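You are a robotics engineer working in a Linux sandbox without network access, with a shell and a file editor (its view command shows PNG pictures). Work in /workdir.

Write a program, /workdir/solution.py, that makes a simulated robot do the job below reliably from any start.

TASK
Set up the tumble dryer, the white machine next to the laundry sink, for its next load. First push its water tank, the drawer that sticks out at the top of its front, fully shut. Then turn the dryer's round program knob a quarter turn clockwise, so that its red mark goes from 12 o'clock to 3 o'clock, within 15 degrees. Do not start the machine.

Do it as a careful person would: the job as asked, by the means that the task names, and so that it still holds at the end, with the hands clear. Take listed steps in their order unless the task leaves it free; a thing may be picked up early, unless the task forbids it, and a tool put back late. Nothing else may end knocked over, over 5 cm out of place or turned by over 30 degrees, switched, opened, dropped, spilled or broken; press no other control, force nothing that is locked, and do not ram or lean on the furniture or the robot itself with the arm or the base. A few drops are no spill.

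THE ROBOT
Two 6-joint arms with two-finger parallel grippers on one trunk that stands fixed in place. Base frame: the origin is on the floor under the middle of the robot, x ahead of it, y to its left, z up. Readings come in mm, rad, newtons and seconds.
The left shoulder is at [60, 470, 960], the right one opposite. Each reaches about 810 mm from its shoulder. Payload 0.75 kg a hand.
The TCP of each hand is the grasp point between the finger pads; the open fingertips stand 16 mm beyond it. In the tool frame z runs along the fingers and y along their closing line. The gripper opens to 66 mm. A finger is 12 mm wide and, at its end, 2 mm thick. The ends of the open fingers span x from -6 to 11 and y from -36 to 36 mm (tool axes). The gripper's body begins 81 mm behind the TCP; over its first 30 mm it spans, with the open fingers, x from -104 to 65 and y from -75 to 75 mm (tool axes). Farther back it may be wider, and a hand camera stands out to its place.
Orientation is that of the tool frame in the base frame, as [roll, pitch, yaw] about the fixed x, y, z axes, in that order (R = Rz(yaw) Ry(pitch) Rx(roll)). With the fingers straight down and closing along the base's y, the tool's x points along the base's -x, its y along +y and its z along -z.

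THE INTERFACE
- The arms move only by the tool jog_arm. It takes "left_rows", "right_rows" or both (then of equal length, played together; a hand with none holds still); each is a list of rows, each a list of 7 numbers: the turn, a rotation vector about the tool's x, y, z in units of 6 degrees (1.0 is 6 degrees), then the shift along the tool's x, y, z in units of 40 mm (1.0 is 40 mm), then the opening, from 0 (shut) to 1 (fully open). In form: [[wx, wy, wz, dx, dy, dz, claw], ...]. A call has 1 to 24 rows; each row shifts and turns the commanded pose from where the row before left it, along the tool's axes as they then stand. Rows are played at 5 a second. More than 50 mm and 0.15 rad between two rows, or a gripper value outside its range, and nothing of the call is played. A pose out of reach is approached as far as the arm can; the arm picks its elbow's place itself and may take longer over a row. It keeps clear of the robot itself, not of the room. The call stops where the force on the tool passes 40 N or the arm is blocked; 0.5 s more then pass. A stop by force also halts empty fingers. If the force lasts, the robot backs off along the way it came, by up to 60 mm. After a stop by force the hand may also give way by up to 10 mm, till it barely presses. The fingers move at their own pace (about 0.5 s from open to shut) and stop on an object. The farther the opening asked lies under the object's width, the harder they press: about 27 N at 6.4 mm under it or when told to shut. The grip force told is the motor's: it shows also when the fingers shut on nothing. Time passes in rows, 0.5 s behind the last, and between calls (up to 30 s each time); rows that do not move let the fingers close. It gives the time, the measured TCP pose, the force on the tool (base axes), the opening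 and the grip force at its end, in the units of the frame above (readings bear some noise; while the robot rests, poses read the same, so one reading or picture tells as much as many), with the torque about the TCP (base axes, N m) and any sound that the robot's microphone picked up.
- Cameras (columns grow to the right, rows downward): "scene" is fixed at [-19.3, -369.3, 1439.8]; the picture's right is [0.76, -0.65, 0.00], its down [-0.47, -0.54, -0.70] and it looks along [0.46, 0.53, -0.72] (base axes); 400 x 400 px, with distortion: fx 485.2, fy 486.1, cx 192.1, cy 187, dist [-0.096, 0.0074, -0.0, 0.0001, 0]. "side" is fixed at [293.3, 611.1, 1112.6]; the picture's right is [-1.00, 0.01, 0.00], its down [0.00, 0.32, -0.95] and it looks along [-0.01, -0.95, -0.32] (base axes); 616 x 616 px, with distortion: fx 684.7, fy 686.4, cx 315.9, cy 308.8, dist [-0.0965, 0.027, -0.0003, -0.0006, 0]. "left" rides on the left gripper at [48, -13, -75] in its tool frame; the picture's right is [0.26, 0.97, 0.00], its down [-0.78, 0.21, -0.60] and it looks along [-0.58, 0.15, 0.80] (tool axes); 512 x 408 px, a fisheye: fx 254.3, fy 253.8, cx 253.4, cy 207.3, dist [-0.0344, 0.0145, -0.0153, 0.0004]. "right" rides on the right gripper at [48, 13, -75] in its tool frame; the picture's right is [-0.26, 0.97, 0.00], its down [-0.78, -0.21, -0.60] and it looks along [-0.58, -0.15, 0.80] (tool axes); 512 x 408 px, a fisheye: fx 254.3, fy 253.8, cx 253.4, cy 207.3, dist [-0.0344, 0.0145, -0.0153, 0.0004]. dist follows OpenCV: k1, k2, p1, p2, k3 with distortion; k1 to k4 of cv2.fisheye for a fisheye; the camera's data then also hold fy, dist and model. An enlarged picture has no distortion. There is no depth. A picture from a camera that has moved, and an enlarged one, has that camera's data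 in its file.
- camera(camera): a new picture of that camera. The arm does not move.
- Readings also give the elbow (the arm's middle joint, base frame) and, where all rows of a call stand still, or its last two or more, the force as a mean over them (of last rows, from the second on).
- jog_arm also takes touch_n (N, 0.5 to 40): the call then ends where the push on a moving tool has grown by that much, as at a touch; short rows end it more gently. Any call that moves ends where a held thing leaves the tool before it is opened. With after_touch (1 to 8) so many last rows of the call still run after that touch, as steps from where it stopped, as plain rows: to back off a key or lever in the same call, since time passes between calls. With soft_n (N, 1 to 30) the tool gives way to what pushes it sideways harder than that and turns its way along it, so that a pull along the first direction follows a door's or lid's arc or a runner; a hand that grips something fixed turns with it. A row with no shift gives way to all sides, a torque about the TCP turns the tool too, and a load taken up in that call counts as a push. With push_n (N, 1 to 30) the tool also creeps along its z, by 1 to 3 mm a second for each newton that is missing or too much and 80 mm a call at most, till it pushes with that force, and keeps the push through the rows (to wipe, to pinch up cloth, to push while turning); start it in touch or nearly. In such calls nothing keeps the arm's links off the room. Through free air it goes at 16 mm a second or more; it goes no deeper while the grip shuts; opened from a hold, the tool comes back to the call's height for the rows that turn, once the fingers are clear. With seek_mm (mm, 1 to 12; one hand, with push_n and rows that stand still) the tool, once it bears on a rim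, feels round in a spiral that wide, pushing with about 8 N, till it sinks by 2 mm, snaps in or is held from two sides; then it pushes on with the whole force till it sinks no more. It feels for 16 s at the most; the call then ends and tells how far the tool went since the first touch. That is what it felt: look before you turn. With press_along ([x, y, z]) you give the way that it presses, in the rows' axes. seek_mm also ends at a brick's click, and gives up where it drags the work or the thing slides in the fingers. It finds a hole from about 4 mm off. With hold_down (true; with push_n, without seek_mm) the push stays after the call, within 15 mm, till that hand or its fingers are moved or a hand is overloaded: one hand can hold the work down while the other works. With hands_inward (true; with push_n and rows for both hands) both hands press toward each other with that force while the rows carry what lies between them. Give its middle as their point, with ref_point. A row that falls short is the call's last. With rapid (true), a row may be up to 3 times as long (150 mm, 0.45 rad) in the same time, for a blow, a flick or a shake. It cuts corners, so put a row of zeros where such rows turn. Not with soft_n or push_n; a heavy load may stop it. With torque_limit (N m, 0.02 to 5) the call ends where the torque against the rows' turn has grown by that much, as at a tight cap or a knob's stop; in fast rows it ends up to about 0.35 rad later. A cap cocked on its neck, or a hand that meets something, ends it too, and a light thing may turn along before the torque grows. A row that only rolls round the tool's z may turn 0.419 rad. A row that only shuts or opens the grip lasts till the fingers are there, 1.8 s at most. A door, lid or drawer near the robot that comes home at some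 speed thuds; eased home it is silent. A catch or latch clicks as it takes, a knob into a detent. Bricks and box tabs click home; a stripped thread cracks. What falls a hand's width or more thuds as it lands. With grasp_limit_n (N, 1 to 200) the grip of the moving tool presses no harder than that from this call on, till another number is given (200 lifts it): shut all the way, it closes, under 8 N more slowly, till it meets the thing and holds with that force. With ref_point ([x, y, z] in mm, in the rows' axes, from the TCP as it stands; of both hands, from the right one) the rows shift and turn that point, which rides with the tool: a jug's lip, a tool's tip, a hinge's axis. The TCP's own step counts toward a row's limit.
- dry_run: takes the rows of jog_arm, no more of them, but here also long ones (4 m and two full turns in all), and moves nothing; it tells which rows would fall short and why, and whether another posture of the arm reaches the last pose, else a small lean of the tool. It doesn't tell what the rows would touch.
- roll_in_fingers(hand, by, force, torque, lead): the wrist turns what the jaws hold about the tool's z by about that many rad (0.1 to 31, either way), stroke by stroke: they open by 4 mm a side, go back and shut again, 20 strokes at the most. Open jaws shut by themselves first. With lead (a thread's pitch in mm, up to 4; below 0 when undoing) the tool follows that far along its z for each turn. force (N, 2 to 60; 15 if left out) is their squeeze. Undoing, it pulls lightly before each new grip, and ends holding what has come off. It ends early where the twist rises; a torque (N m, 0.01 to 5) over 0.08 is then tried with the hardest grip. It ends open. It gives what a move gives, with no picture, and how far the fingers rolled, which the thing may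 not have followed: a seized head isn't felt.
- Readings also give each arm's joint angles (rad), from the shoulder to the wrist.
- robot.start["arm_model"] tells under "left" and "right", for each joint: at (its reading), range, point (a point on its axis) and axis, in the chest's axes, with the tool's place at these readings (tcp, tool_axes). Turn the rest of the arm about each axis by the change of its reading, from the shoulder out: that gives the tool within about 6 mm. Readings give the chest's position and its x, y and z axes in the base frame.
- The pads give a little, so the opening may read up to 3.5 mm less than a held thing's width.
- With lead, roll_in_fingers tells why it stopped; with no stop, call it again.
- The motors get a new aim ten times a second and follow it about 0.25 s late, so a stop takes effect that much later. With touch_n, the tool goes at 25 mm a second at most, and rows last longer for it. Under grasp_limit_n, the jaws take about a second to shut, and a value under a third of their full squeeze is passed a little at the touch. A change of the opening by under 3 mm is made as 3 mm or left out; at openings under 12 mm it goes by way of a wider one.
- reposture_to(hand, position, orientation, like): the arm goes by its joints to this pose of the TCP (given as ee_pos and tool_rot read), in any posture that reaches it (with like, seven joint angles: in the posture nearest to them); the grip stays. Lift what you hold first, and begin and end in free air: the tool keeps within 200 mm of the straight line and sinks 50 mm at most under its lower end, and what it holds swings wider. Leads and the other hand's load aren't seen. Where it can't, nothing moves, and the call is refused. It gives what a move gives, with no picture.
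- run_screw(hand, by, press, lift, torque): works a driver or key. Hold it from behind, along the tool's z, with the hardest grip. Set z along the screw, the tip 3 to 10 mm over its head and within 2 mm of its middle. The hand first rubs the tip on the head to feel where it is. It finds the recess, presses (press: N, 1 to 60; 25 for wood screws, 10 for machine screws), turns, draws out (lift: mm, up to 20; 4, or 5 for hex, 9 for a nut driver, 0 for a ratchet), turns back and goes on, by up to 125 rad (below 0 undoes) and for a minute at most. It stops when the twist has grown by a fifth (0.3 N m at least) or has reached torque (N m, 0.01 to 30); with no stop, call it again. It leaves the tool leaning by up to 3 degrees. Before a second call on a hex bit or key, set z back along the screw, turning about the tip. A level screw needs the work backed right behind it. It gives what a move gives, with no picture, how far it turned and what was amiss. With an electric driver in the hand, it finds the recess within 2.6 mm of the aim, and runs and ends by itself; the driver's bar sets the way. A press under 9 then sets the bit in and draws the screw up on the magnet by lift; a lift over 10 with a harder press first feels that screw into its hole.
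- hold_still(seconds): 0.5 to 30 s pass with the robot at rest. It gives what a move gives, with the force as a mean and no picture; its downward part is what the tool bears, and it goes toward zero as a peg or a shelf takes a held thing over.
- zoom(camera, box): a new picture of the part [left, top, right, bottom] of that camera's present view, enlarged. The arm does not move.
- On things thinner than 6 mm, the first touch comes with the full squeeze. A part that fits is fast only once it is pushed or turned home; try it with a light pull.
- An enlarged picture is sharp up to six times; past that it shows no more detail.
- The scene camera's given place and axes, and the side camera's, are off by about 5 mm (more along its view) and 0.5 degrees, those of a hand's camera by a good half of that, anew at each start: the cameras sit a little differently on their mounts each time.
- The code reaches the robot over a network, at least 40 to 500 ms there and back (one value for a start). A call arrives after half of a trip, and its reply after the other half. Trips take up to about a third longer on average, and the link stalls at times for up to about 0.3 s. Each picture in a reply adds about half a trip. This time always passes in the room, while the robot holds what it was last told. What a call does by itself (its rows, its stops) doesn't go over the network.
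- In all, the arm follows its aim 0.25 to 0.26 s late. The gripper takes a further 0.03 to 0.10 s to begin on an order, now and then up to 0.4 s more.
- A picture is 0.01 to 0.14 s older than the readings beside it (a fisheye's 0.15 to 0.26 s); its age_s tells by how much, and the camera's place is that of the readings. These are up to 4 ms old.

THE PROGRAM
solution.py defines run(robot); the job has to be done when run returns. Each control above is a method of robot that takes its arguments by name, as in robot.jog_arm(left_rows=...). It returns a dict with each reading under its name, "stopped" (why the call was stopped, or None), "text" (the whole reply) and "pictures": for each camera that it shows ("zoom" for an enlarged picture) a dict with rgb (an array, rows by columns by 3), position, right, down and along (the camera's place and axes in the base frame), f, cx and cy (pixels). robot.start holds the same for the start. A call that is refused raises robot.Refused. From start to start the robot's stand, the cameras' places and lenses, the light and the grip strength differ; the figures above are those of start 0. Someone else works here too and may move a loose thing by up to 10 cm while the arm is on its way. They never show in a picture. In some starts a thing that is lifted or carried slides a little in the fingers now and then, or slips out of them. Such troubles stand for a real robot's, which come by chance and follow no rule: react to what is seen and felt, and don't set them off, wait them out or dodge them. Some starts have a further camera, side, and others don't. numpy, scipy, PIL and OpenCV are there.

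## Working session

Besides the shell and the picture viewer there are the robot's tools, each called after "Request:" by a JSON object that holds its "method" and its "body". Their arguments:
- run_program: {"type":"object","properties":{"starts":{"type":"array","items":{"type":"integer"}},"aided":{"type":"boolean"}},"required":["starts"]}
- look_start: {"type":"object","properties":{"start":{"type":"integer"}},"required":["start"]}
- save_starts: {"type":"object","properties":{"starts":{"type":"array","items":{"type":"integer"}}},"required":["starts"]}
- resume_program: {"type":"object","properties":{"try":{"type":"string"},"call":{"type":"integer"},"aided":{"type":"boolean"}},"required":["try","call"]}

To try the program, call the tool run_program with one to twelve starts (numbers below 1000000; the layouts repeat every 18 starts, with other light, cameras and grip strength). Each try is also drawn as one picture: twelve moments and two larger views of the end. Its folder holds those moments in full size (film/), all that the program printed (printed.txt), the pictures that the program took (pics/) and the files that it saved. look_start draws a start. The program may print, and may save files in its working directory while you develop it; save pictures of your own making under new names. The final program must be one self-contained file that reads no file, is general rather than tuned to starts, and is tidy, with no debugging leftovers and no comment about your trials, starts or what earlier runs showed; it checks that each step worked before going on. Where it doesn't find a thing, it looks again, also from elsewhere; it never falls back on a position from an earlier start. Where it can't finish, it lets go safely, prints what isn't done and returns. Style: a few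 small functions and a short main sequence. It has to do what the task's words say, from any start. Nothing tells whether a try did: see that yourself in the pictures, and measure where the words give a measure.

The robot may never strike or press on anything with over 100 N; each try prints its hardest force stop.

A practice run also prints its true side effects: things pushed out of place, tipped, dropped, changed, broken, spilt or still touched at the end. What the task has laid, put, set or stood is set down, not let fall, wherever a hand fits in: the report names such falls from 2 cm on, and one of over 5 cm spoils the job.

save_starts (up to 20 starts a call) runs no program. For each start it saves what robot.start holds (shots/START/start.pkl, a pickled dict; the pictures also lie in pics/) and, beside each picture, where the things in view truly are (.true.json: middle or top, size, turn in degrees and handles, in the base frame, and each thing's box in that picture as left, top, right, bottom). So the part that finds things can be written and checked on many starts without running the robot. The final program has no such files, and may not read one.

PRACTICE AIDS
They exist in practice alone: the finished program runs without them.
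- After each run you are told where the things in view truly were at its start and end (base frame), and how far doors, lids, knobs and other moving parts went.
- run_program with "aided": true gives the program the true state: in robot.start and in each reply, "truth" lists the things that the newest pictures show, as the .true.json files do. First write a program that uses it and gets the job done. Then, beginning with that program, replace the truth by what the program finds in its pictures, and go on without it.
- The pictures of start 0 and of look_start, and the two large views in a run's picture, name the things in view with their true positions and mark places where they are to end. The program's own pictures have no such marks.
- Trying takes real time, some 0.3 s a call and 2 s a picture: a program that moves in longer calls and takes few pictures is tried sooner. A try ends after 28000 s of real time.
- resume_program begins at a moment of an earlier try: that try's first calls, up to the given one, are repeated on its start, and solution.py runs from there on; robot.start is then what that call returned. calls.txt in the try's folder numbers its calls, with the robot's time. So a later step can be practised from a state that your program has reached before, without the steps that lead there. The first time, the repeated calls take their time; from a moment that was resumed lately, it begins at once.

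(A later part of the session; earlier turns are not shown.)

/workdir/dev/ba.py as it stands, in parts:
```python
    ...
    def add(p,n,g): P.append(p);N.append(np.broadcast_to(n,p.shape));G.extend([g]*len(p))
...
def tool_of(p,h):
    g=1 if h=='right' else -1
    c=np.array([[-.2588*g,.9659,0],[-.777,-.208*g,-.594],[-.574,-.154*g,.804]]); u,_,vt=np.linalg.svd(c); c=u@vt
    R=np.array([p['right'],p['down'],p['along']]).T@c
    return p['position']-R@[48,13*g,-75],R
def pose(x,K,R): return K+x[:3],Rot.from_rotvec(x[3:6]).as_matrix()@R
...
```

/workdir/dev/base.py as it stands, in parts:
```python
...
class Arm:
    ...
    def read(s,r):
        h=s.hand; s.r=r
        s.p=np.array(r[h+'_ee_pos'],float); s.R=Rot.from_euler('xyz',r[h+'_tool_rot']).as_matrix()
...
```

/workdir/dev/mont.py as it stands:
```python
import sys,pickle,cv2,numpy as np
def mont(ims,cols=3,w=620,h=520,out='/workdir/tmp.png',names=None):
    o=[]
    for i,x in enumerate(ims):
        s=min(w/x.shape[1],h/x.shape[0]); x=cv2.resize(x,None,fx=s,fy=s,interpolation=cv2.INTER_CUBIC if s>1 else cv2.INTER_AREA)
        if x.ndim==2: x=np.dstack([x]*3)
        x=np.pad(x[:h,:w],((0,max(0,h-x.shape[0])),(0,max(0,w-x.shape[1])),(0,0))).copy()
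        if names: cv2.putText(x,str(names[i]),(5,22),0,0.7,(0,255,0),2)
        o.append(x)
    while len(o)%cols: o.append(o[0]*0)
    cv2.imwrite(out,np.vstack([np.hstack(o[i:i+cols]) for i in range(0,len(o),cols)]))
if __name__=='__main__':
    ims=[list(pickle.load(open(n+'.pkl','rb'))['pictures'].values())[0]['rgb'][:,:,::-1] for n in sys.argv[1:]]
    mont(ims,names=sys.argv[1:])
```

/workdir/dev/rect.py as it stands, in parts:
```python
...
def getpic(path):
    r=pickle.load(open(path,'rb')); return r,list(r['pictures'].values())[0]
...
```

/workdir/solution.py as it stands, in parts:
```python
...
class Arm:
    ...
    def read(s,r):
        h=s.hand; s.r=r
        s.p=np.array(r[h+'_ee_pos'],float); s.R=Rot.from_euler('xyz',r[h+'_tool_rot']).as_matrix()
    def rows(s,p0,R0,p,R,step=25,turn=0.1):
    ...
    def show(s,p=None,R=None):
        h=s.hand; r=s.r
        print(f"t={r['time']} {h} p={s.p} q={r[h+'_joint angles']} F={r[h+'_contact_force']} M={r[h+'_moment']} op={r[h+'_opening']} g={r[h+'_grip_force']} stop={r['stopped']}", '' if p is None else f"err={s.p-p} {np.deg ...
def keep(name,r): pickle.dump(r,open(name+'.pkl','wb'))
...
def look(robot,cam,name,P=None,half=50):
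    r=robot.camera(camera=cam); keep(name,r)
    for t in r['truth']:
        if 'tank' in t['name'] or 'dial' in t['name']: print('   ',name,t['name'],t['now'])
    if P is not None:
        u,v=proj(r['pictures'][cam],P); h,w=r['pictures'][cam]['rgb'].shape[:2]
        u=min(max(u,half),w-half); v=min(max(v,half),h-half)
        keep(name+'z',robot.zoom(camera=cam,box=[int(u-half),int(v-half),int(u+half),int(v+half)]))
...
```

View /workdir/tmp.png

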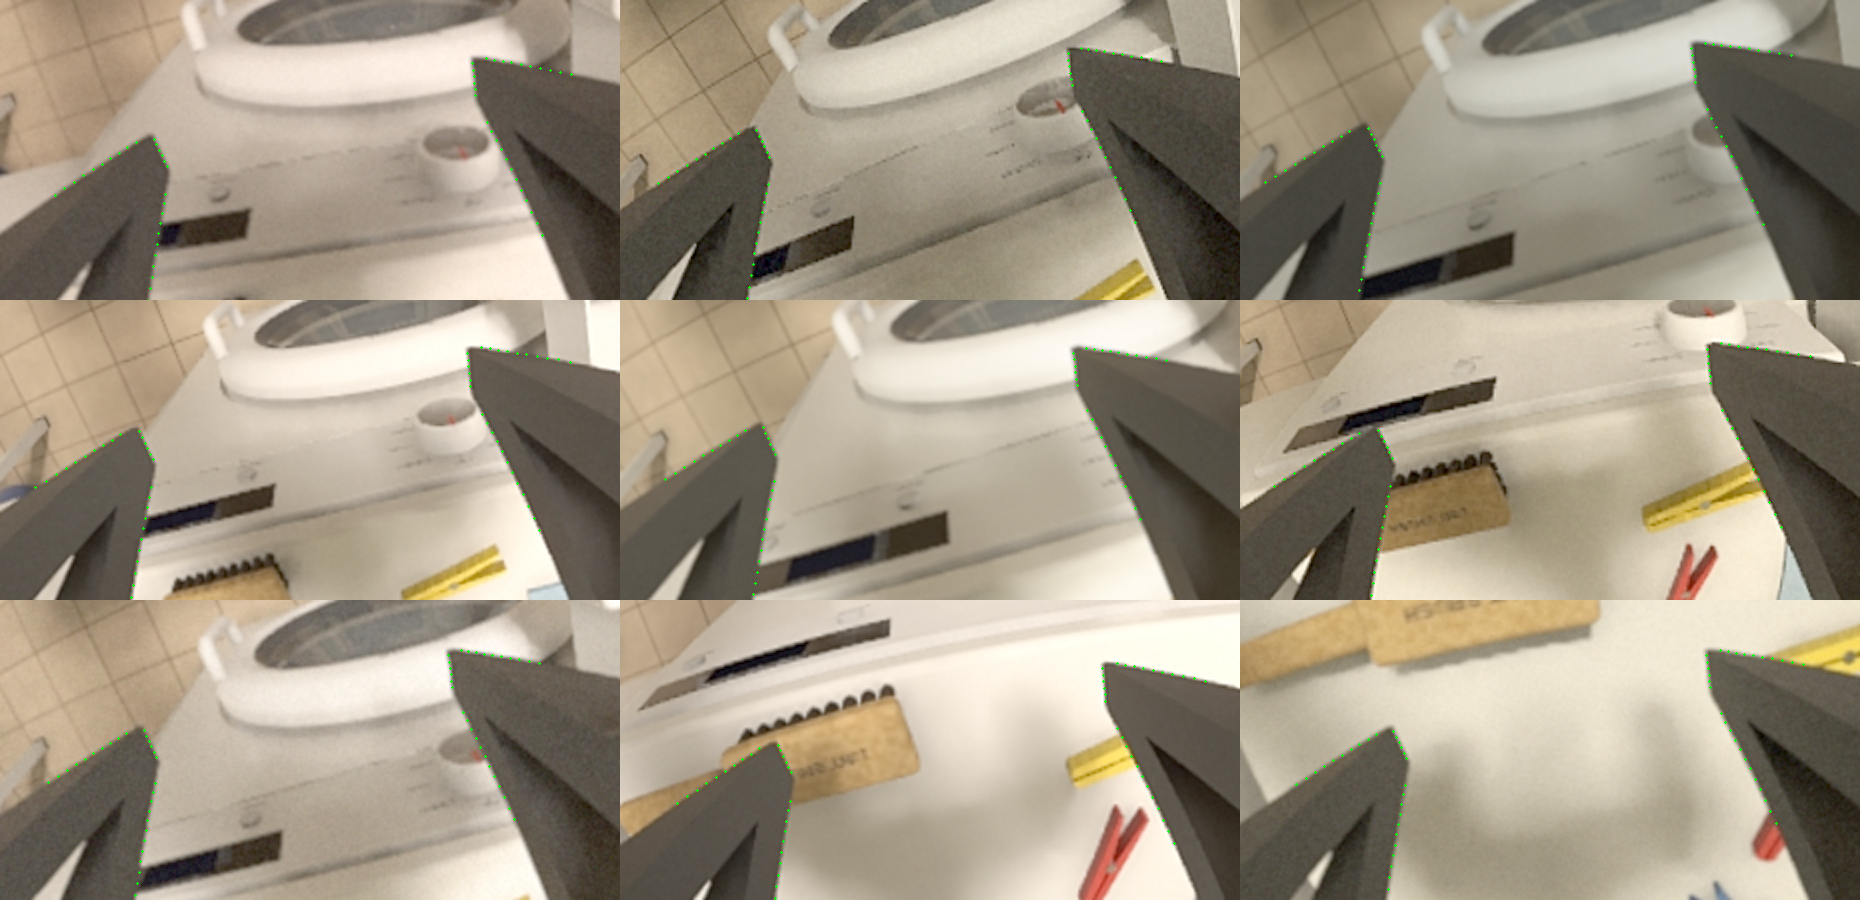

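```bash
cd /workdir; cat > dev/main.py <<'E'
"""Shut the tumble dryer's water tank, then turn its program knob from 12 to 3 o'clock.

Each hand fits the edges of the dryer's front to its own camera's picture and moves relative to
what it sees. Poses are 4 x 4 matrices; lengths are in mm and angles in degrees. The dryer's frame
lies at the foot of the knob, with x into the machine, y to the left and z up.
"""
import cv2
import numpy as np
from numpy.linalg import inv, norm
from scipy.ndimage import gaussian_filter1d, map_coordinates
from scipy.optimize import least_squares
from scipy.spatial.transform import Rotation


class Unfinished(Exception):
    """A step of the job could not be done."""


# ---------------------------------------------------------------- geometry

def pose(position, turn=Rotation.identity()):
    matrix = np.eye(4)
    matrix[:3, :3], matrix[:3, 3] = turn.as_matrix(), position
    return matrix


def placed(frame, points):
    return np.asarray(points) @ frame[:3, :3].T + frame[:3, 3]


def aim(position, down, roll=0):
    """Tool pose with the fingertips at position, pointing along x and so many degrees down."""
    return pose(position, Rotation.from_euler("YZ", [90 + down, roll], degrees=True)) @ pose(-TIPS)


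def arc(centre, radius, angles):
    """Points on a circle on the dryer's front, by their angle clockwise from 12 o'clock."""
    angles = np.radians(angles)
    return centre + radius * np.c_[0 * angles, -np.sin(angles), np.cos(angles)]


def outline(paths, spacing):
    """Short dashes along paths that run with the dark side on their right, as [start, end] points."""
    dashes = []
    for path in map(np.array, paths):
        for a, b in zip(path, path[1:]):
            count = max(1, int(norm(b - a) / spacing))
            dashes += [[a + (b - a) * (i + end) / count for end in (0.5, 0.6)] for i in range(count)]
    return np.array(dashes)


TIPS = np.array([3.5, 0, 15])
FINGER = np.array([[-12.9, 36.2, -21], [-0.9, 33.1, 14.8], [9.3, 33.2, 14.9], [14.9, 45.7, -13]])
FINGERS = [FINGER, FINGER[::-1] * [1, -1, 1]]
FINGER_EDGES = outline(FINGERS, 2.5)

KNOB_FACE, KNOB_RADIUS = np.array([-22, 0, 0]), 20.3
KNOB_EDGES = outline([arc(KNOB_FACE, KNOB_RADIUS, np.arange(0, 361, 5))], 5)
FRONT_EDGES = np.concatenate([KNOB_EDGES, outline([
    [[0, 65, -45.6], [0, -285, -45.6]],                                                 # lower seam
    [[0, -285, 49.7], [0, 65, 49.7]],                                                   # upper seam
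    [[0, -132, 33.5], [0, -284, 33.5], [0, -284, 3], [0, -132, 3], [0, -132, 33.5]],    # display
    arc([9, -5, -339.7], 234.7, np.arange(-50, 51, 2)),                                 # door seal
], 7)])


# ---------------------------------------------------------------- pictures

def project(picture, points):
    """Pixels of base-frame points in a fisheye or an enlarged picture."""
    x, y, z = ((points - picture["position"]) @ picture[axis] for axis in ("right", "down", "along"))
    if picture.get("model") == "fisheye":
        radius = np.hypot(x, y) + 1e-9
        angle = np.arctan2(radius, z)
        scale = angle * np.polyval([*picture["dist"][::-1], 1], angle ** 2) / radius
    else:
        scale = 1 / z
    return np.stack([picture["cx"] + picture["f"] * x * scale,
                     picture["cy"] + picture.get("fy", picture["f"]) * y * scale], axis=-1)


def sample(image, pixels):
    return map_coordinates(image.astype(np.float32), [pixels[..., 1], pixels[..., 0]], order=1)


def clear_view(picture, tool):
    """Mask of the pixels that lie within the lens's circle and beside the open fingers."""
    mask = np.zeros(picture["rgb"].shape[:2], np.uint8)
    cv2.circle(mask, (int(picture["cx"]), int(picture["cy"])), int(picture["f"]), 1, -1)
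    for finger in FINGERS:
        a, b, c, d = project(picture, placed(tool, finger))
        cv2.fillPoly(mask, [np.int32([b + 9 * (a - b), b, c, c + 9 * (d - c)])], 0)
    return cv2.erode(mask, np.ones((7, 7), np.uint8))


def find_edges(picture, dashes, window):
    """The strongest dark-to-light step across each dash: its pixel, its direction and its strength."""
    start, end = project(picture, dashes).swapaxes(0, 1)
    across = (end - start)[:, ::-1] * [1, -1] / norm(end - start, axis=1, keepdims=True)
    pixels = start[:, None] + np.arange(-window - 2, window + 2.1, 0.25)[:, None] * across[:, None]
    profiles = np.sqrt(sample(picture["rgb"].mean(axis=2), pixels))
    steps = gaussian_filter1d(profiles, 3, order=1) * 4 * (sample(picture["clear"], pixels) > 0.9)
    rows, best = np.arange(len(dashes)), steps[:, 8:-8].argmax(axis=1) + 8
    return pixels[rows, best], across, steps[rows, best]


def fit(picture, dashes, guess, slack):
    """Move a model until its edges lie on the picture's; slack is how far off (mm, degrees) it may be.

    Gives its pose and, for each dash, whether it is in view and whether it lies on an edge.
    """
    def moved(change):
        return guess @ pose(change[:3], Rotation.from_rotvec(change[3:], degrees=True))

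    def gaps(change):
        return ((project(picture, placed(moved(change), dashes[:, 0])) - pixels) * across).sum(axis=1)

    change = np.zeros(6)
    for window in (18, 14, 10, 6, 4, 3):
        pixels, across, strength = find_edges(picture, placed(moved(change), dashes), window)
        found = strength > 0.2
        change = least_squares(lambda c: np.r_[gaps(c)[found], c / np.repeat(slack, 3)], change,
                               loss="cauchy", f_scale=window / 5, max_nfev=12).x
    in_view = sample(picture["clear"], project(picture, placed(moved(change), dashes[:, 0]))) > 0.9
    return moved(change), in_view, in_view & found & (np.abs(gaps(change)) < 1.5)


def knob_guesses(picture):
    """Dryer poses from the dark discs with a light rim ahead of the camera, the likeliest first."""
    focal = 200
    left, up = np.meshgrid(np.arange(120, -300, -1), np.arange(80, -220, -1))
    rays = np.stack([np.full_like(left, focal), left, up], axis=-1) / focal
    ahead = sample(picture["rgb"].mean(axis=2), project(picture, picture["position"] + rays))
    guesses = []
    for radius in np.geomspace(11, 50, 22):
        offsets = np.arange(-int(1.35 * radius), int(1.35 * radius) + 1)
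        disc = np.float32(np.hypot(*np.meshgrid(offsets, offsets)) > radius)
        _, score, _, (column, row) = cv2.minMaxLoc(cv2.matchTemplate(ahead, disc, cv2.TM_CCOEFF_NORMED))
        ray = rays[row + offsets[-1], column + offsets[-1]]
        guesses.append((score, picture["position"] + ray * focal * KNOB_RADIUS / radius))
    guesses.sort(key=lambda guess: -guess[0])
    return [pose(face - KNOB_FACE, Rotation.from_euler("x", roll, degrees=True))
            for _, face in guesses[:4] for roll in (0, -6, 6)]


def locate_dryer(picture, guesses):
    """The first guess, refined, for which both the knob and the front around it fit; else None."""
    knob = slice(len(KNOB_EDGES))
    for guess in guesses:
        dryer, in_view, matched = fit(picture, FRONT_EDGES, guess, (10, 3))
        print("   fit", matched[knob].mean().round(2), (matched.sum() / in_view.sum()).round(2), in_view.sum())  # DEBUG
        if matched[knob].mean() > 0.6 and matched.sum() > 0.65 * in_view.sum():
            return dryer
    return None


# ---------------------------------------------------------------- arms

class Hand:
    """One arm, its latest readings and where its camera last saw the dryer."""

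    def __init__(self, robot, side):
        self.robot, self.side, self.reply = robot, side, robot.start
        self.claw, self.dryer = 1.0, None
        self.mount, self.mount_match = np.zeros(3), 0.7

    @property
    def tool(self):
        turn = Rotation.from_euler("xyz", self.reply[self.side + "_tool_rot"])
        return pose(self.reply[self.side + "_ee_pos"], turn)

    def rows_to(self, target, step):
        change = inv(self.tool) @ target
        shift, turn = change[:3, 3], Rotation.from_matrix(change[:3, :3]).as_rotvec(degrees=True)
        count = int(max(norm(shift) / step, norm(turn) / min(step, 6))) + 1
        return [[*turn / count / 6, *Rotation.from_rotvec(-turn * i / count, degrees=True).apply(shift / count / 40),
                 self.claw] for i in range(count)]

    def move(self, target, step=20, **limits):
        """Go straight to a tool pose and settle there. Gives why the arm stopped early, or None."""
        rows = np.array(self.rows_to(target, step) + [[0] * 6 + [self.claw]] * 2).tolist()
        for first in range(0, len(rows), 24):
            self.reply = self.robot.jog_arm(**{self.side + "_rows": rows[first:first + 24]}, **limits)
            if self.reply["stopped"]:
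                break
        return self.reply["stopped"]

    def grip(self, claw):
        """Open (1) or shut (0) the fingers. Gives the opening that they reach."""
        self.claw = claw
        self.move(self.tool)
        return self.reply[self.side + "_opening"]

    def picture(self):
        """A picture whose camera place is corrected by where it shows the open fingers."""
        picture = dict(self.robot.camera(camera=self.side)["pictures"][self.side])
        picture["clear"] = np.ones(picture["rgb"].shape[:2])
        seen, _, matched = fit(picture, FINGER_EDGES, self.tool @ pose(self.mount), (5, 0.1))
        if matched.mean() > self.mount_match:
            self.mount, self.mount_match = (inv(self.tool) @ seen)[:3, 3], matched.mean()
        print("   fingers", (inv(self.tool) @ seen)[:3, 3].round(1), matched.mean().round(2))  # DEBUG
        picture["position"] = picture["position"] - self.tool[:3, :3] @ self.mount
        picture["clear"] = clear_view(picture, self.tool)
        return picture

    def look(self):
        """Find the dryer in a new picture. Gives the picture, or None if the dryer isn't in it."""
        picture = self.picture()
        dryer = locate_dryer(picture, ([] if self.dryer is None else [self.dryer]) + knob_guesses(picture))
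        if dryer is None:
            return None
        self.dryer = dryer
        rel = inv(dryer) @ self.tool  # DEBUG
        print(self.side, "tips", placed(rel, TIPS).round(1), "z axis", np.degrees(rel[1:3, 2]).round(1), "dryer", dryer[:3, 3].round(1), Rotation.from_matrix(dryer[:3, :3]).as_rotvec(degrees=True).round(1))  # DEBUG
        return picture


def survey(hand, y):
    """Look at the dryer's front from above and before it, from other places too if need be."""
    for offset in ([0, 0, 0], [0, -40, 20], [0, 40, 0]):
        hand.move(aim(np.add([300, y, 880], offset), 40))
        picture = hand.look()
        if picture is not None:
            return picture
    raise Unfinished(f"the {hand.side} camera can't find the dryer")


def shut_tank(hand):
    survey(hand, 0)
    out = 120
    tilt = Rotation.align_vectors([[0, 0, 1]], [hand.dryer[:3, 2]])[0]
    dryer = pose(hand.tool[:3, 3], tilt) @ pose(-hand.tool[:3, 3]) @ hand.dryer
    hand.claw = 0.05
    hand.move(dryer @ aim([-out - 50, 184, 85], 58))
    hand.move(dryer @ aim([-out - 50, 184, 18], 58), 10)
    hand.move(dryer @ aim([-40, 184, 18], 55), 10, touch_n=35)
    hand.move(dryer @ aim([25, 184, 18], 55), 4, touch_n=12)
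    print("pushed to", placed(inv(dryer) @ hand.tool, TIPS).round(1))
    hand.robot.camera(camera="left")
    hand.move(dryer @ aim([-60, 184, 35], 55))
    hand.claw = 1
    survey(hand, 0)
    hand.move(aim([300, 200, 960], 70))


def servo(hand, target, tries):
    for _ in range(tries):
        hand.move(hand.dryer @ target, 5)
        if hand.look() is None:
            raise Unfinished("lost")
        miss = placed(inv(hand.dryer @ target) @ hand.tool, TIPS) - TIPS
        print("      miss", miss.round(1))
        if (np.abs(miss) < [1.5, 2.5, 2]).all():
            return


def turn_knob(hand):
    survey(hand, -170)
    hand.move(hand.dryer @ aim([-70, 0, 20], 35, -10)); hand.look()
    servo(hand, aim([-34, 0, 0], 22, -20), 3)
    servo(hand, aim([-10, 0, 0], 0, -25), 3)
    servo(hand, aim([-6, 0, 0], 0, -115), 6)
    print("grip", hand.grip(0))
    hand.robot.camera(camera="right")
    here = hand.tool @ pose(TIPS)
    for a in (31, 62, 93):
        hand.move(hand.tool @ pose(TIPS, Rotation.from_euler("z", 31, degrees=True)) @ pose(-TIPS), 5)
        hand.robot.camera(camera="right")
    hand.grip(1); hand.look()
    hand.move(hand.dryer @ aim([-34, 0, 0], 22, -20), 5); hand.look()
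    hand.move(hand.dryer @ aim([-70, 0, 20], 35, -10)); hand.look()


def run(robot):
    left, right = Hand(robot, "left"), Hand(robot, "right")
    right.move(aim([300, -230, 950], 70))
    shut_tank(left)
    turn_knob(right)
E
cat > dev/wrap.py <<'E'


import pickle as _pk
_run = run
class _Rec:
    def __init__(s, robot): s._r = robot; s.start = robot.start; s.Refused = robot.Refused; s.log = []; s.last = robot.start
    def __getattr__(s, name):
        f = getattr(s._r, name)
        def call(**kw):
            r = f(**kw)
            if name == 'jog_arm':
                s.last = r; h = 'left' if 'left_rows' in kw else 'right'
                extra = [l for l in r['text'].split('\n') if not l.startswith(('left', 'right', 'chest', 'time', 'stops so'))]
                print(f"  # t={r['time']} {h} n={len(kw[h+'_rows'])} p={r[h+'_ee_pos']} F={r[h+'_contact_force']} q7={r[h+'_joint angles'][6]} op={r[h+'_opening']} g={r[h+'_grip_force']}", extra or '')
            if name in ('camera', 'zoom'):
                s.log.append((name, kw, r, {k: v for k, v in s.last.items() if k != 'pictures'}))
                print('  # pic', len(s.log) - 1, [(t['name'][13:], t['now']) for t in r.get('truth', []) if 'tank' in t['name'] or 'dryer program' in t['name']])
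            return r
        return call
def run(robot):
    rec = _Rec(robot)
    try: _run(rec)
    finally: _pk.dump(rec.log, open('log.pkl', 'wb'))
E
cat dev/main.py dev/wrap.py > solution.py
cat > dev/t3.py <<'E'
import main as M, pickle, numpy as np, time
from ba import tool_of, getpic, Rot
class Fake:
    def __init__(s,p,h):
        t,R=tool_of(p,h); s.start={h+'_ee_pos':t,h+'_tool_rot':Rot.from_matrix(R).as_euler('xyz')}; s.p=p
    def camera(s,camera): return {'pictures':{camera:s.p}}
for run,ns in (('003_start0','l0 l2 r0 r1 r2 r3 r4 r7'),('002_start8','v1 v2 v3')):
    for n in ns.split():
        h='left' if n[0]=='l' else 'right'; print(n); t=time.time()
        M.Hand(Fake(getpic(f'/workdir/runs/{run}/{n}.pkl')[1],h),h).look(); print('   ',round(time.time()-t,2),'s')
E
cd dev; python3 t3.py
```

```text
l0
   fingers [-3.1  3.   0.2] 0.85
   fit 0.54 0.34 171
   fit 0.38 0.32 155
   fit 0.65 0.39 179
   fit 0.61 0.37 174
   fit 0.39 0.3 155
   fit 0.65 0.4 178
   fit 0.54 0.34 168
   fit 0.62 0.38 168
   fit 0.71 0.4 177
   fit 0.53 0.32 168
   fit 0.51 0.31 170
   fit 0.5 0.32 165
    1.05 s
l2
   fingers [-3.3  3.1  0.6] 0.94
   fit 0.68 0.36 179
   fit 0.56 0.33 171
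   fit 0.74 0.4 184
   fit 0.65 0.4 175
   fit 0.68 0.38 179
   fit 0.64 0.36 177
   fit 0.31 0.28 135
   fit 0.44 0.31 144
   fit 0.35 0.29 135
   fit 0.61 0.4 143
   fit 0.47 0.31 142
   fit 0.35 0.29 137
    1.02 s
r0
   fingers [-1.1  1.7 -0.6] 0.89
   fit 0.4 0.29 249
   fit 0.72 0.36 208
   fit 0.47 0.26 250
   fit 0.51 0.3 193
   fit 0.43 0.21 193
   fit 0.68 0.33 201
   fit 0.58 0.3 250
   fit 0.71 0.35 208
   fit 0.49 0.27 250
   fit 0.44 0.23 198
   fit 0.38 0.21 199
   fit 0.38 0.25 257
    1.02 s
r1
   fingers [-1.1  1.7 -0.7] 0.89
   fit 0.4 0.29 249
   fit 0.74 0.35 210
   fit 0.4 0.24 241
   fit 0.43 0.25 197
   fit 0.5 0.27 198
   fit 0.74 0.37 202
   fit 0.68 0.34 251
   fit 0.72 0.35 209
   fit 0.47 0.27 252
   fit 0.44 0.24 194
   fit 0.46 0.26 200
   fit 0.4 0.26 258
    1.03 s
r2
   fingers [-1.   1.7 -0.6] 0.92
   fit 0.51 0.41 222
   fit 0.62 0.45 198
   fit 0.4 0.36 222
   fit 0.39 0.36 222
   fit 0.39 0.35 220
   fit 0.47 0.39 221
   fit 1.0 0.95 207
right tips [-87.4 -13.6  14.8] z axis [ -2.6 -31.8] dryer [ 482.3 -135.8  778.2] [ 0.9  1.2 -0.2]
    0.61 s
r3
   fingers [-1.   1.7 -0.6] 0.98
   fit 0.15 0.29 73
   fit 0.14 0.3 69
   fit 0.21 0.25 122
   fit 0.24 0.21 151
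   fit 0.18 0.29 99
   fit 0.19 0.21 119
   fit 0.0 0.07 121
   fit 0.0 0.37 19
   fit 0.01 0.05 131
   fit 0.07 0.44 50
   fit 0.1 0.47 45
   fit 0.07 0.41 51
    0.9 s
r4
   fingers [-1.2  1.6 -0.2] 0.82
   fit 0.08 0.35 46
   fit 0.11 0.26 38
   fit 0.06 0.36 55
   fit 0.08 0.37 46
   fit 0.15 0.19 166
   fit 0.07 0.56 34
   fit 0.06 0.3 56
   fit 0.04 0.41 61
   fit 0.04 0.52 29
   fit 0.04 0.22 59
   fit 0.06 0.17 105
   fit 0.06 0.23 87
    0.91 s
r7
   fingers [-1.   1.7 -0.6] 0.89
   fit 0.47 0.41 217
   fit 0.58 0.43 202
   fit 0.49 0.41 217
   fit 0.5 0.42 217
   fit 0.62 0.46 200
   fit 0.5 0.43 217
   fit 0.0 0.69 160
   fit 0.19 0.37 169
   fit 0.49 0.21 247
   fit 0.53 0.43 219
   fit 0.64 0.44 203
   fit 0.47 0.42 217
    1.02 s
v1
   fingers [-0.3  1.3  1.8] 0.9
   fit 0.46 0.33 251
   fit 0.44 0.25 253
   fit 0.29 0.2 194
   fit 0.44 0.25 175
   fit 0.65 0.37 187
   fit 0.39 0.32 190
   fit 0.44 0.27 254
   fit 0.53 0.25 245
   fit 0.5 0.29 254
   fit 0.46 0.28 172
   fit 0.39 0.28 172
   fit 0.35 0.25 208
    1.04 s
v2
   fingers [-0.3  1.3  1.8] 0.98
   fit 0.5 0.44 192
   fit 0.53 0.33 235
   fit 0.49 0.42 192
   fit 0.49 0.43 190
   fit 0.53 0.32 232
   fit 0.49 0.44 190
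   fit 0.64 0.48 185
   fit 0.5 0.31 236
   fit 0.49 0.42 192
   fit 0.49 0.44 190
   fit 0.51 0.4 258
   fit 0.49 0.44 190
    1.03 s
v3
   fingers [-0.4  1.2  1.9] 0.97
   fit 0.0 nan 0
   fit 0.0 nan 0
   fit 0.0 1.0 1
   fit 0.0 0.0 4
   fit 0.0 1.0 5
   fit 0.0 0.11 9
   fit 0.17 0.31 78
   fit 0.0 0.29 139
   fit 0.21 0.29 98
   fit 0.15 0.38 65
   fit 0.08 0.22 37
   fit 0.14 0.37 59
    0.83 s/workdir/dev/main.py:151: RuntimeWarning: invalid value encountered in scalar divide
  print("   fit", matched[knob].mean().round(2), (matched.sum() / in_view.sum()).round(2), in_view.sum())  # DEBUG
```

```bash
cd /workdir/dev; python3 - <<'E'
s=open('main.py').read()
a=s.index('    def moved(change):'); b=s.index('def knob_guesses')
s=s[:a]+'''    def moved(change):
        return guess @ pose(change[:3], Rotation.from_rotvec(change[3:], degrees=True))

    def gaps(change):
        return ((project(picture, placed(moved(change), dashes[:, 0])) - pixels) * across).sum(axis=1)

    change, stiffness = np.zeros(6), np.diag(np.repeat(slack, 3) ** -2.0)
    for window in (18, 16, 14, 10, 7, 5, 3):
        pixels, across, strength = find_edges(picture, placed(moved(change), dashes), window)
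        slopes = np.array([gaps(change + nudge) - gaps(change) for nudge in 0.01 * np.eye(6)]) / 0.01
        for _ in range(5):
            weighted = slopes * (strength > 0.2) / (1 + (gaps(change) * 5 / window) ** 2)
            change -= np.linalg.solve(weighted @ slopes.T + stiffness, weighted @ gaps(change) + stiffness @ change)
    in_view = sample(picture["clear"], project(picture, placed(moved(change), dashes[:, 0]))) > 0.9
    return moved(change), in_view, in_view & (strength > 0.2) & (np.abs(gaps(change)) < 1.5)


'''+s[b:]
s=s.replace("from scipy.optimize import least_squares\n","")
open('main.py','w').write(s)
E
python3 t3.py 2>&1 | grep -v fingers
```

```text
/workdir/dev/main.py:151: RuntimeWarning: invalid value encountered in scalar divide
  print("   fit", matched[knob].mean().round(2), (matched.sum() / in_view.sum()).round(2), in_view.sum())  # DEBUG
l0
   fit 0.44 0.19 186
   fit 0.29 0.22 182
   fit 0.5 0.32 181
   fit 0.31 0.16 193
   fit 0.39 0.19 199
   fit 0.46 0.29 184
   fit 0.47 0.21 182
   fit 0.43 0.26 171
   fit 0.51 0.34 179
   fit 0.49 0.35 137
   fit 0.42 0.26 136
   fit 0.38 0.3 137
    0.65 s
l2
   fit 0.42 0.27 165
   fit 0.49 0.23 177
   fit 0.54 0.29 174
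   fit 0.38 0.21 188
   fit 0.38 0.21 191
   fit 0.54 0.28 173
   fit 0.43 0.27 136
   fit 0.47 0.31 139
   fit 0.32 0.21 138
   fit 0.35 0.24 139
   fit 0.47 0.32 137
   fit 0.33 0.24 138
    0.68 s
r0
   fit 0.32 0.25 250
   fit 0.46 0.17 221
   fit 0.25 0.18 246
   fit 0.44 0.23 201
   fit 0.47 0.24 198
   fit 0.49 0.22 207
   fit 0.49 0.29 252
   fit 0.4 0.16 227
   fit 0.46 0.25 251
   fit 0.43 0.23 202
   fit 0.44 0.23 198
   fit 0.43 0.22 222
    0.68 s
r1
   fit 0.32 0.26 250
   fit 0.47 0.21 216
   fit 0.29 0.21 243
   fit 0.39 0.22 199
   fit 0.42 0.17 201
   fit 0.46 0.22 208
   fit 0.5 0.24 251
   fit 0.36 0.16 224
   fit 0.43 0.23 251
   fit 0.4 0.24 201
   fit 0.4 0.19 201
   fit 0.42 0.2 223
    0.7 s
r2
   fit 0.35 0.36 219
   fit 0.46 0.37 200
   fit 0.32 0.33 254
   fit 0.33 0.37 219
   fit 0.46 0.37 200
   fit 0.29 0.29 249
   fit 1.0 0.95 207
right tips [-87.4 -13.6  14.8] z axis [ -2.6 -31.8] dryer [ 482.3 -135.8  778.2] [ 0.9  1.1 -0.1]
    0.44 s
r3
   fit 0.1 0.23 44
   fit 0.1 0.24 42
   fit 0.08 0.17 42
   fit 0.08 0.2 41
   fit 0.08 0.2 40
   fit 0.08 0.19 43
   fit 0.11 0.33 48
   fit 0.1 0.18 44
   fit 0.0 0.19 32
   fit 0.07 0.24 37
   fit 0.03 0.33 36
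   fit 0.07 0.33 36
    0.6 s
r4
   fit 0.11 0.18 44
   fit 0.11 0.19 42
   fit 0.11 0.18 45
   fit 0.11 0.18 44
   fit 0.11 0.19 43
   fit 0.1 0.16 45
   fit 0.08 0.29 42
   fit 0.08 0.2 45
   fit 0.08 0.31 42
   fit 0.1 0.33 42
   fit 0.08 0.25 44
   fit 0.08 0.37 41
    0.61 s
r7
   fit 0.51 0.43 221
   fit 0.51 0.41 200
   fit 0.38 0.37 226
   fit 0.5 0.41 221
   fit 0.54 0.41 200
   fit 0.39 0.4 228
   fit 0.21 0.31 158
   fit 0.18 0.31 157
   fit 0.21 0.3 158
   fit 0.47 0.4 221
   fit 0.64 0.44 202
   fit 0.17 0.25 251
    0.67 s
v1
   fit 0.36 0.29 237
   fit 0.38 0.21 245
   fit 0.28 0.18 191
   fit 0.35 0.18 174
   fit 0.25 0.16 173
   fit 0.31 0.19 191
   fit 0.49 0.27 256
   fit 0.33 0.22 243
   fit 0.5 0.27 256
   fit 0.22 0.16 172
   fit 0.26 0.15 178
   fit 0.42 0.25 190
    0.67 s
v2
   fit 0.43 0.42 195
   fit 0.49 0.29 218
   fit 0.39 0.4 195
   fit 0.38 0.39 196
   fit 0.47 0.26 217
   fit 0.39 0.4 196
   fit 0.42 0.41 194
   fit 0.38 0.2 230
   fit 0.43 0.42 194
   fit 0.39 0.4 197
   fit 0.43 0.34 206
   fit 0.39 0.4 197
    0.65 s
v3
   fit 0.0 0.4 5
   fit 0.0 nan 0
   fit 0.0 0.5 4
   fit 0.0 0.2 5
   fit 0.0 0.14 7
   fit 0.0 0.25 4
   fit 0.0 0.08 26
   fit 0.08 0.25 36
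   fit 0.03 0.25 32
   fit 0.04 0.26 34
   fit 0.1 0.28 36
   fit 0.07 0.3 37
    0.57 s
```

```bash
cd /workdir/dev; cat > viz.py <<'E'
import main as M, pickle, numpy as np, time, cv2
from ba import tool_of, getpic, Rot
from mont import mont
class Fake:
    def __init__(s,p,h):
        t,R=tool_of(p,h); s.start={h+'_ee_pos':t,h+'_tool_rot':Rot.from_matrix(R).as_euler('xyz')}; s.p=p
    def camera(s,camera): return {'pictures':{camera:s.p}}
def draw(p,sets,k=1.5):
    im=p['rgb'][:,:,::-1].copy()
    if 'clear' in p: im[p['clear']==0,0]=90
    im=cv2.resize(im,None,fx=k,fy=k,interpolation=cv2.INTER_CUBIC)
    for P,c in sets:
        for u,v in M.project(p,P):
            if abs(u)<2000 and abs(v)<2000: cv2.circle(im,(int((u+.5)*k),int((v+.5)*k)),1,c,-1)
    return im
E
cat > t4.py <<'E'
from viz import *
ims=[]
for run,ns in (('003_start0','r0 r2'),('002_start8','v1 v2')):
    for n in ns.split():
        h='left' if n[0]=='l' else 'right'
        p=M.Hand(Fake(getpic(f'/workdir/runs/{run}/{n}.pkl')[1],h),h).picture(); g=M.knob_guesses(p)[0]; T,_,_=M.fit(p,M.FRONT_EDGES,g,(10,3))
        ims.append(draw(p,[(M.placed(g,M.FRONT_EDGES[:,0]),(0,0,255)),(M.placed(T,M.FRONT_EDGES[:,0]),(0,255,0))]))
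mont(ims,2,768,612)
E
python3 t4.py
```

```text
   fingers [-1.1  1.7 -0.7] 0.89
   fingers [-1.   1.7 -0.6] 0.92
   fingers [-0.3  1.3  1.8] 0.9
   fingers [-0.3  1.3  1.8] 0.98
```

View /workdir/tmp.png

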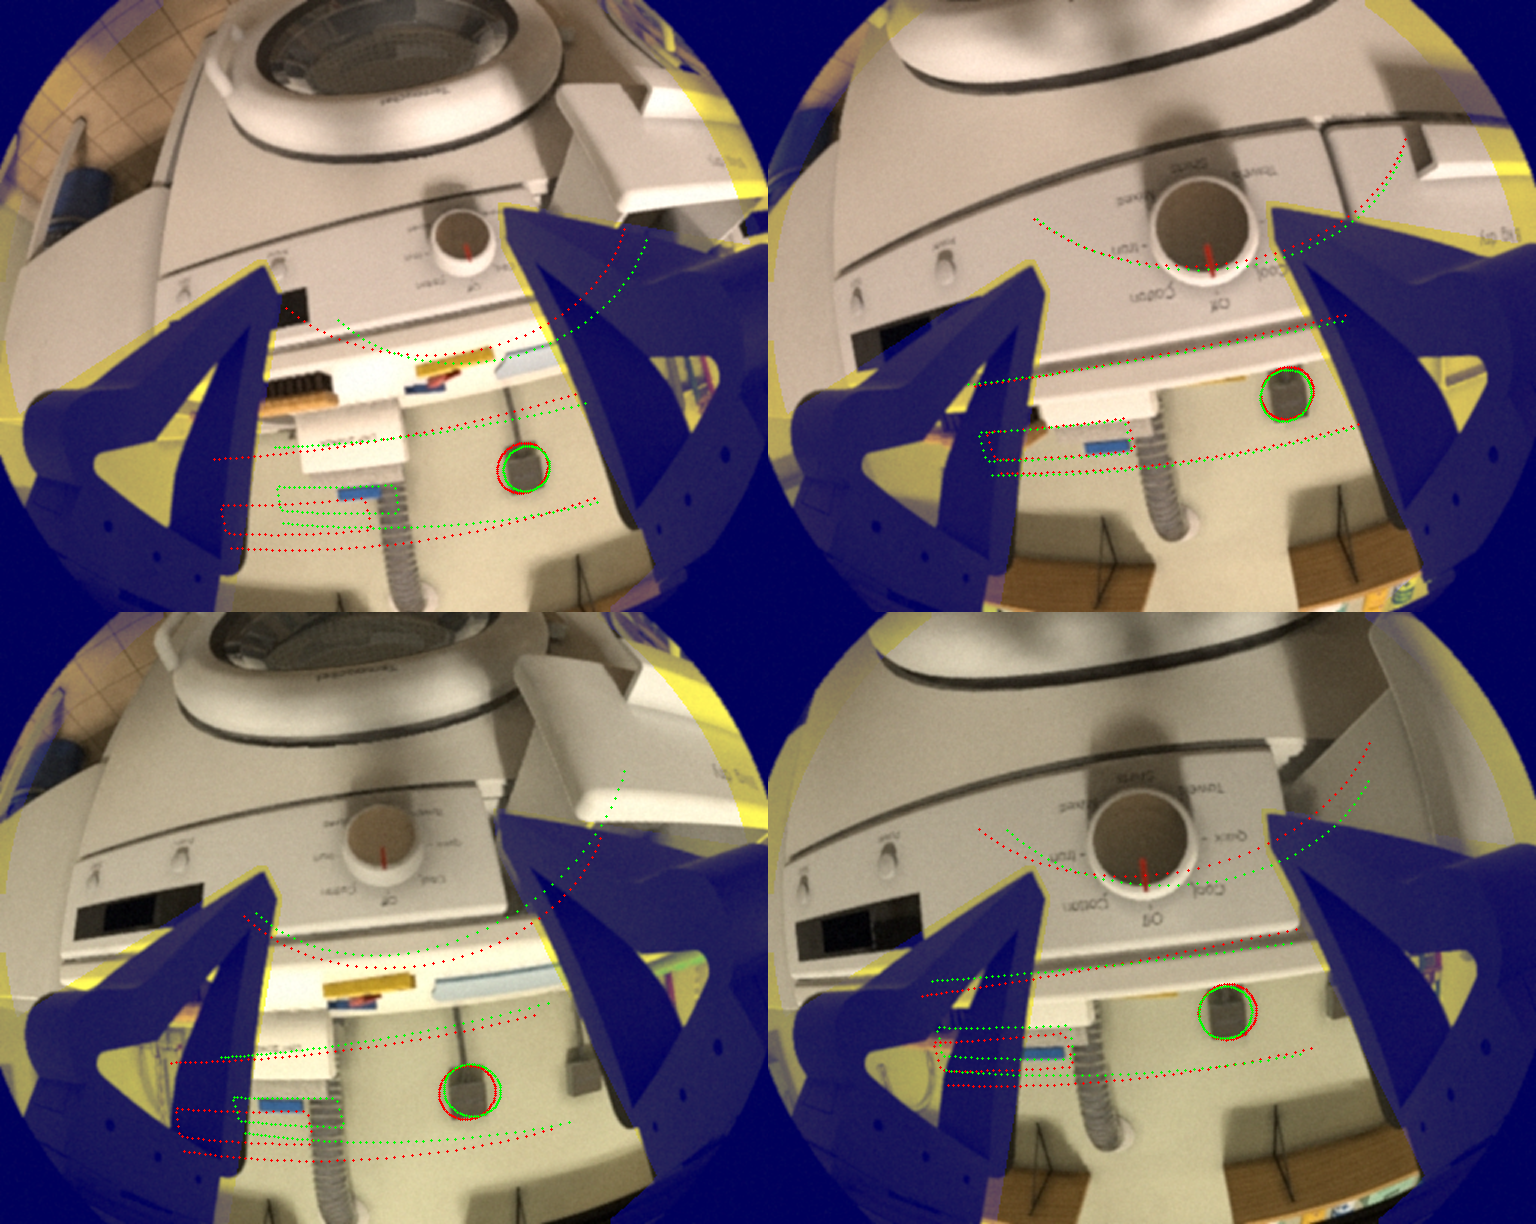

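```bash
cd /workdir/dev; python3 - <<'E'
s=open('main.py').read()
a=s.index('def knob_guesses'); b=s.index('def locate_dryer')
s=s[:a]+'''def redness(rgb):
    red, green, blue = np.moveaxis(np.log(cv2.GaussianBlur(np.float32(rgb), (0, 0), 0.8) + 15), -1, 0)
    return red - green - np.abs(green - blue)


def knob_guesses(picture):
    """Dryer poses from the round, dark faces with some red on them ahead of the camera, best first."""
    focal = 200
    left, up = np.meshgrid(np.arange(120, -300, -1), np.arange(80, -220, -1))
    rays = np.stack([np.full_like(left, focal), left, up], axis=-1)
    pixels = project(picture, picture["position"] + rays)
    slope = np.gradient(cv2.GaussianBlur(sample(picture["rgb"].mean(axis=2), pixels), (0, 0), 1))
    slope /= np.hypot(*slope) + 3
    red = np.uint8(sample(redness(picture["rgb"]), pixels) > 0.15)
    guesses = []
    for radius in np.geomspace(11, 55, 34):
        offsets = np.mgrid[-60:61, -60:61]
        ring = np.exp(-(np.hypot(*offsets) - radius) ** 2)
        score = sum(cv2.filter2D(part, -1, ring * offset / radius / ring.sum()) for part, offset in zip(slope, offsets))
        score *= cv2.dilate(red, np.ones((int(radius) * 2 - 1,) * 2))
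        ray = rays.reshape(-1, 3)[score.argmax()]
        guesses.append((score.max(), picture["position"] + ray * KNOB_RADIUS / radius))
    guesses.sort(key=lambda guess: -guess[0])
    print("   guesses", [(round(g[0], 2), g[1].round()) for g in guesses[:3]])  # DEBUG
    for _, face in guesses[:3]:
        for roll in (0, -6, 6):
            yield pose(face - KNOB_FACE, Rotation.from_euler("x", roll, degrees=True))


'''+s[b:]
s=s.replace('''        dryer = locate_dryer(picture, ([] if self.dryer is None else [self.dryer]) + knob_guesses(picture))
''','''        dryer = locate_dryer(picture, chain([] if self.dryer is None else [self.dryer], knob_guesses(picture)))
''').replace("import cv2\n","from itertools import chain\n\nimport cv2\n")
open('main.py','w').write(s)
E
python3 t3.py 2>&1 | grep -v fingers | sed 's/np.float64//g; s/array//g'
```

```text
l0
   guesses [(np.float32(0.64), ([ 503., -163.,  769.])), (np.float32(0.63), ([ 489., -152.,  780.])), (np.float32(0.6), ([582., 242., 993.]))]
   fit 0.36 0.44 191
   fit 0.38 0.45 193
   fit 0.36 0.44 191
   fit 0.38 0.47 187
   fit 0.38 0.47 188
   fit 0.36 0.49 185
   fit 0.51 0.22 258
   fit 0.75 0.35 258
   fit 0.47 0.24 255
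    0.79 s
l2
   guesses [(np.float32(0.8), ([ 488., -156.,  783.])), (np.float32(0.78), ([ 475., -146.,  790.])), (np.float32(0.77), ([ 501., -166.,  776.]))]
   fit 1.0 0.99 176
left tips [-205.   204.7   81.8] z axis [  1.8 -46.2] dryer [ 501.3 -151.2  785.9] [-1.2  0.9 -1.6]
    0.4 s
r0
   guesses [(np.float32(0.87), ([ 471., -134.,  782.])), (np.float32(0.85), ([ 484., -133.,  774.])), (np.float32(0.83), ([ 459., -135.,  788.]))]
   fit 1.0 0.99 212
right tips [-188.5  -44.4   79. ] z axis [  1.1 -45.3] dryer [ 486.3 -135.3  784.3] [ 1.1  1.3 -1. ]
    0.4 s
r1
   guesses [(np.float32(0.87), ([ 471., -134.,  782.])), (np.float32(0.85), ([ 484., -132.,  774.])), (np.float32(0.83), ([ 459., -136.,  789.]))]
   fit 1.0 1.0 212
right tips [-189.   -44.2   79. ] z axis [  1.2 -45.3] dryer [ 486.7 -135.7  784.1] [ 1.1  1.3 -1.1]
    0.4 s
r2
   guesses [(np.float32(0.86), ([ 458., -136.,  780.])), (np.float32(0.86), ([ 466., -136.,  777.])), (np.float32(0.74), ([ 450., -136.,  782.]))]
   fit 0.99 0.95 207
right tips [-87.4 -13.6  14.8] z axis [ -2.6 -31.8] dryer [ 482.3 -135.8  778.2] [ 0.9  1.1 -0.2]
    0.4 s
r3
   guesses [(np.float32(0.0), ([734.,  20., 940.])), (np.float32(0.0), ([716.,   9., 933.])), (np.float32(0.0), ([700.,  -1., 926.]))]
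   fit 0.11 0.41 218
   fit 0.11 0.41 218
   fit 0.17 0.41 224
   fit 0.11 0.39 221
   fit 0.15 0.42 228
   fit 0.15 0.41 221
   fit 0.18 0.41 226
   fit 0.21 0.42 236
   fit 0.12 0.39 218
    0.8 s
r4
   guesses [(np.float32(0.0), ([756.,  18., 919.])), (np.float32(-0.0), ([739.,   8., 912.])), (np.float32(0.0), ([722.,  -2., 905.]))]
   fit 0.21 0.36 198
   fit 0.22 0.38 198
   fit 0.18 0.36 196
   fit 0.21 0.37 199
   fit 0.21 0.38 199
   fit 0.19 0.37 198
   fit 0.21 0.4 199
   fit 0.19 0.41 199
   fit 0.19 0.4 198
    0.79 s
r7
   guesses [(np.float32(0.87), ([ 459., -136.,  779.])), (np.float32(0.83), ([ 468., -136.,  777.])), (np.float32(0.81), ([ 452., -136.,  781.]))]
   fit 0.99 0.93 207
right tips [-85.  -15.4  15.3] z axis [ -3.  -31.3] dryer [ 481.8 -136.6  777.8] [ 0.9  1.5 -0.3]
    0.41 s
v1
   guesses [(np.float32(0.57), ([ 411., -161.,  773.])), (np.float32(0.57), ([ 402., -160.,  779.])), (np.float32(0.53), ([ 421., -161.,  769.]))]
   fit 0.62 0.86 243
right tips [-131.3    4.8   64.3] z axis [  0.3 -44.3] dryer [ 431.6 -162.5  771.5] [ 4.3  3.5 -6.2]
    0.41 s
v2
   guesses [(np.float32(0.83), ([ 416., -162.,  771.])), (np.float32(0.82), ([ 409., -161.,  774.])), (np.float32(0.69), ([ 424., -163.,  770.]))]
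   fit 1.0 0.95 241
right tips [-81.    5.4  15.5] z axis [  1.3 -30.8] dryer [ 435.3 -163.8  770.6] [ 4.7  3.  -5.5]
    0.4 s
v3
   guesses [(np.float32(0.8), ([ 416., -162.,  772.])), (np.float32(0.73), ([ 410., -164.,  775.])), (np.float32(0.64), ([ 422., -160.,  770.]))]
   fit 0.89 0.88 123
right tips [-55.1   5.2  14.3] z axis [  2.8 -26.3] dryer [ 435.9 -165.2  772.2] [ 4.8  2.5 -6.5]
    0.4 s
```

```bash
cd /workdir; sed -i 's/sample(picture\["rgb"\].mean(axis=2), pixels)/sample(picture["grey"], pixels)/' dev/main.py
sed -i 's/        picture\["clear"\] = np.ones(picture\["rgb"\].shape\[:2\])/        picture["grey"] = picture["rgb"] @ [0.1, 0.4, 0.5]\n&/' dev/main.py
cat dev/main.py dev/wrap.py > solution.py; cd dev; python3 t3.py 2>&1 | grep -B1 tips | grep fit
```

```text
   fit 1.0 0.99 176
   fit 1.0 0.99 212
   fit 1.0 1.0 212
   fit 1.0 0.95 207
   fit 0.99 0.93 207
   fit 0.68 0.88 243
   fit 1.0 0.95 241
   fit 0.9 0.89 123
```

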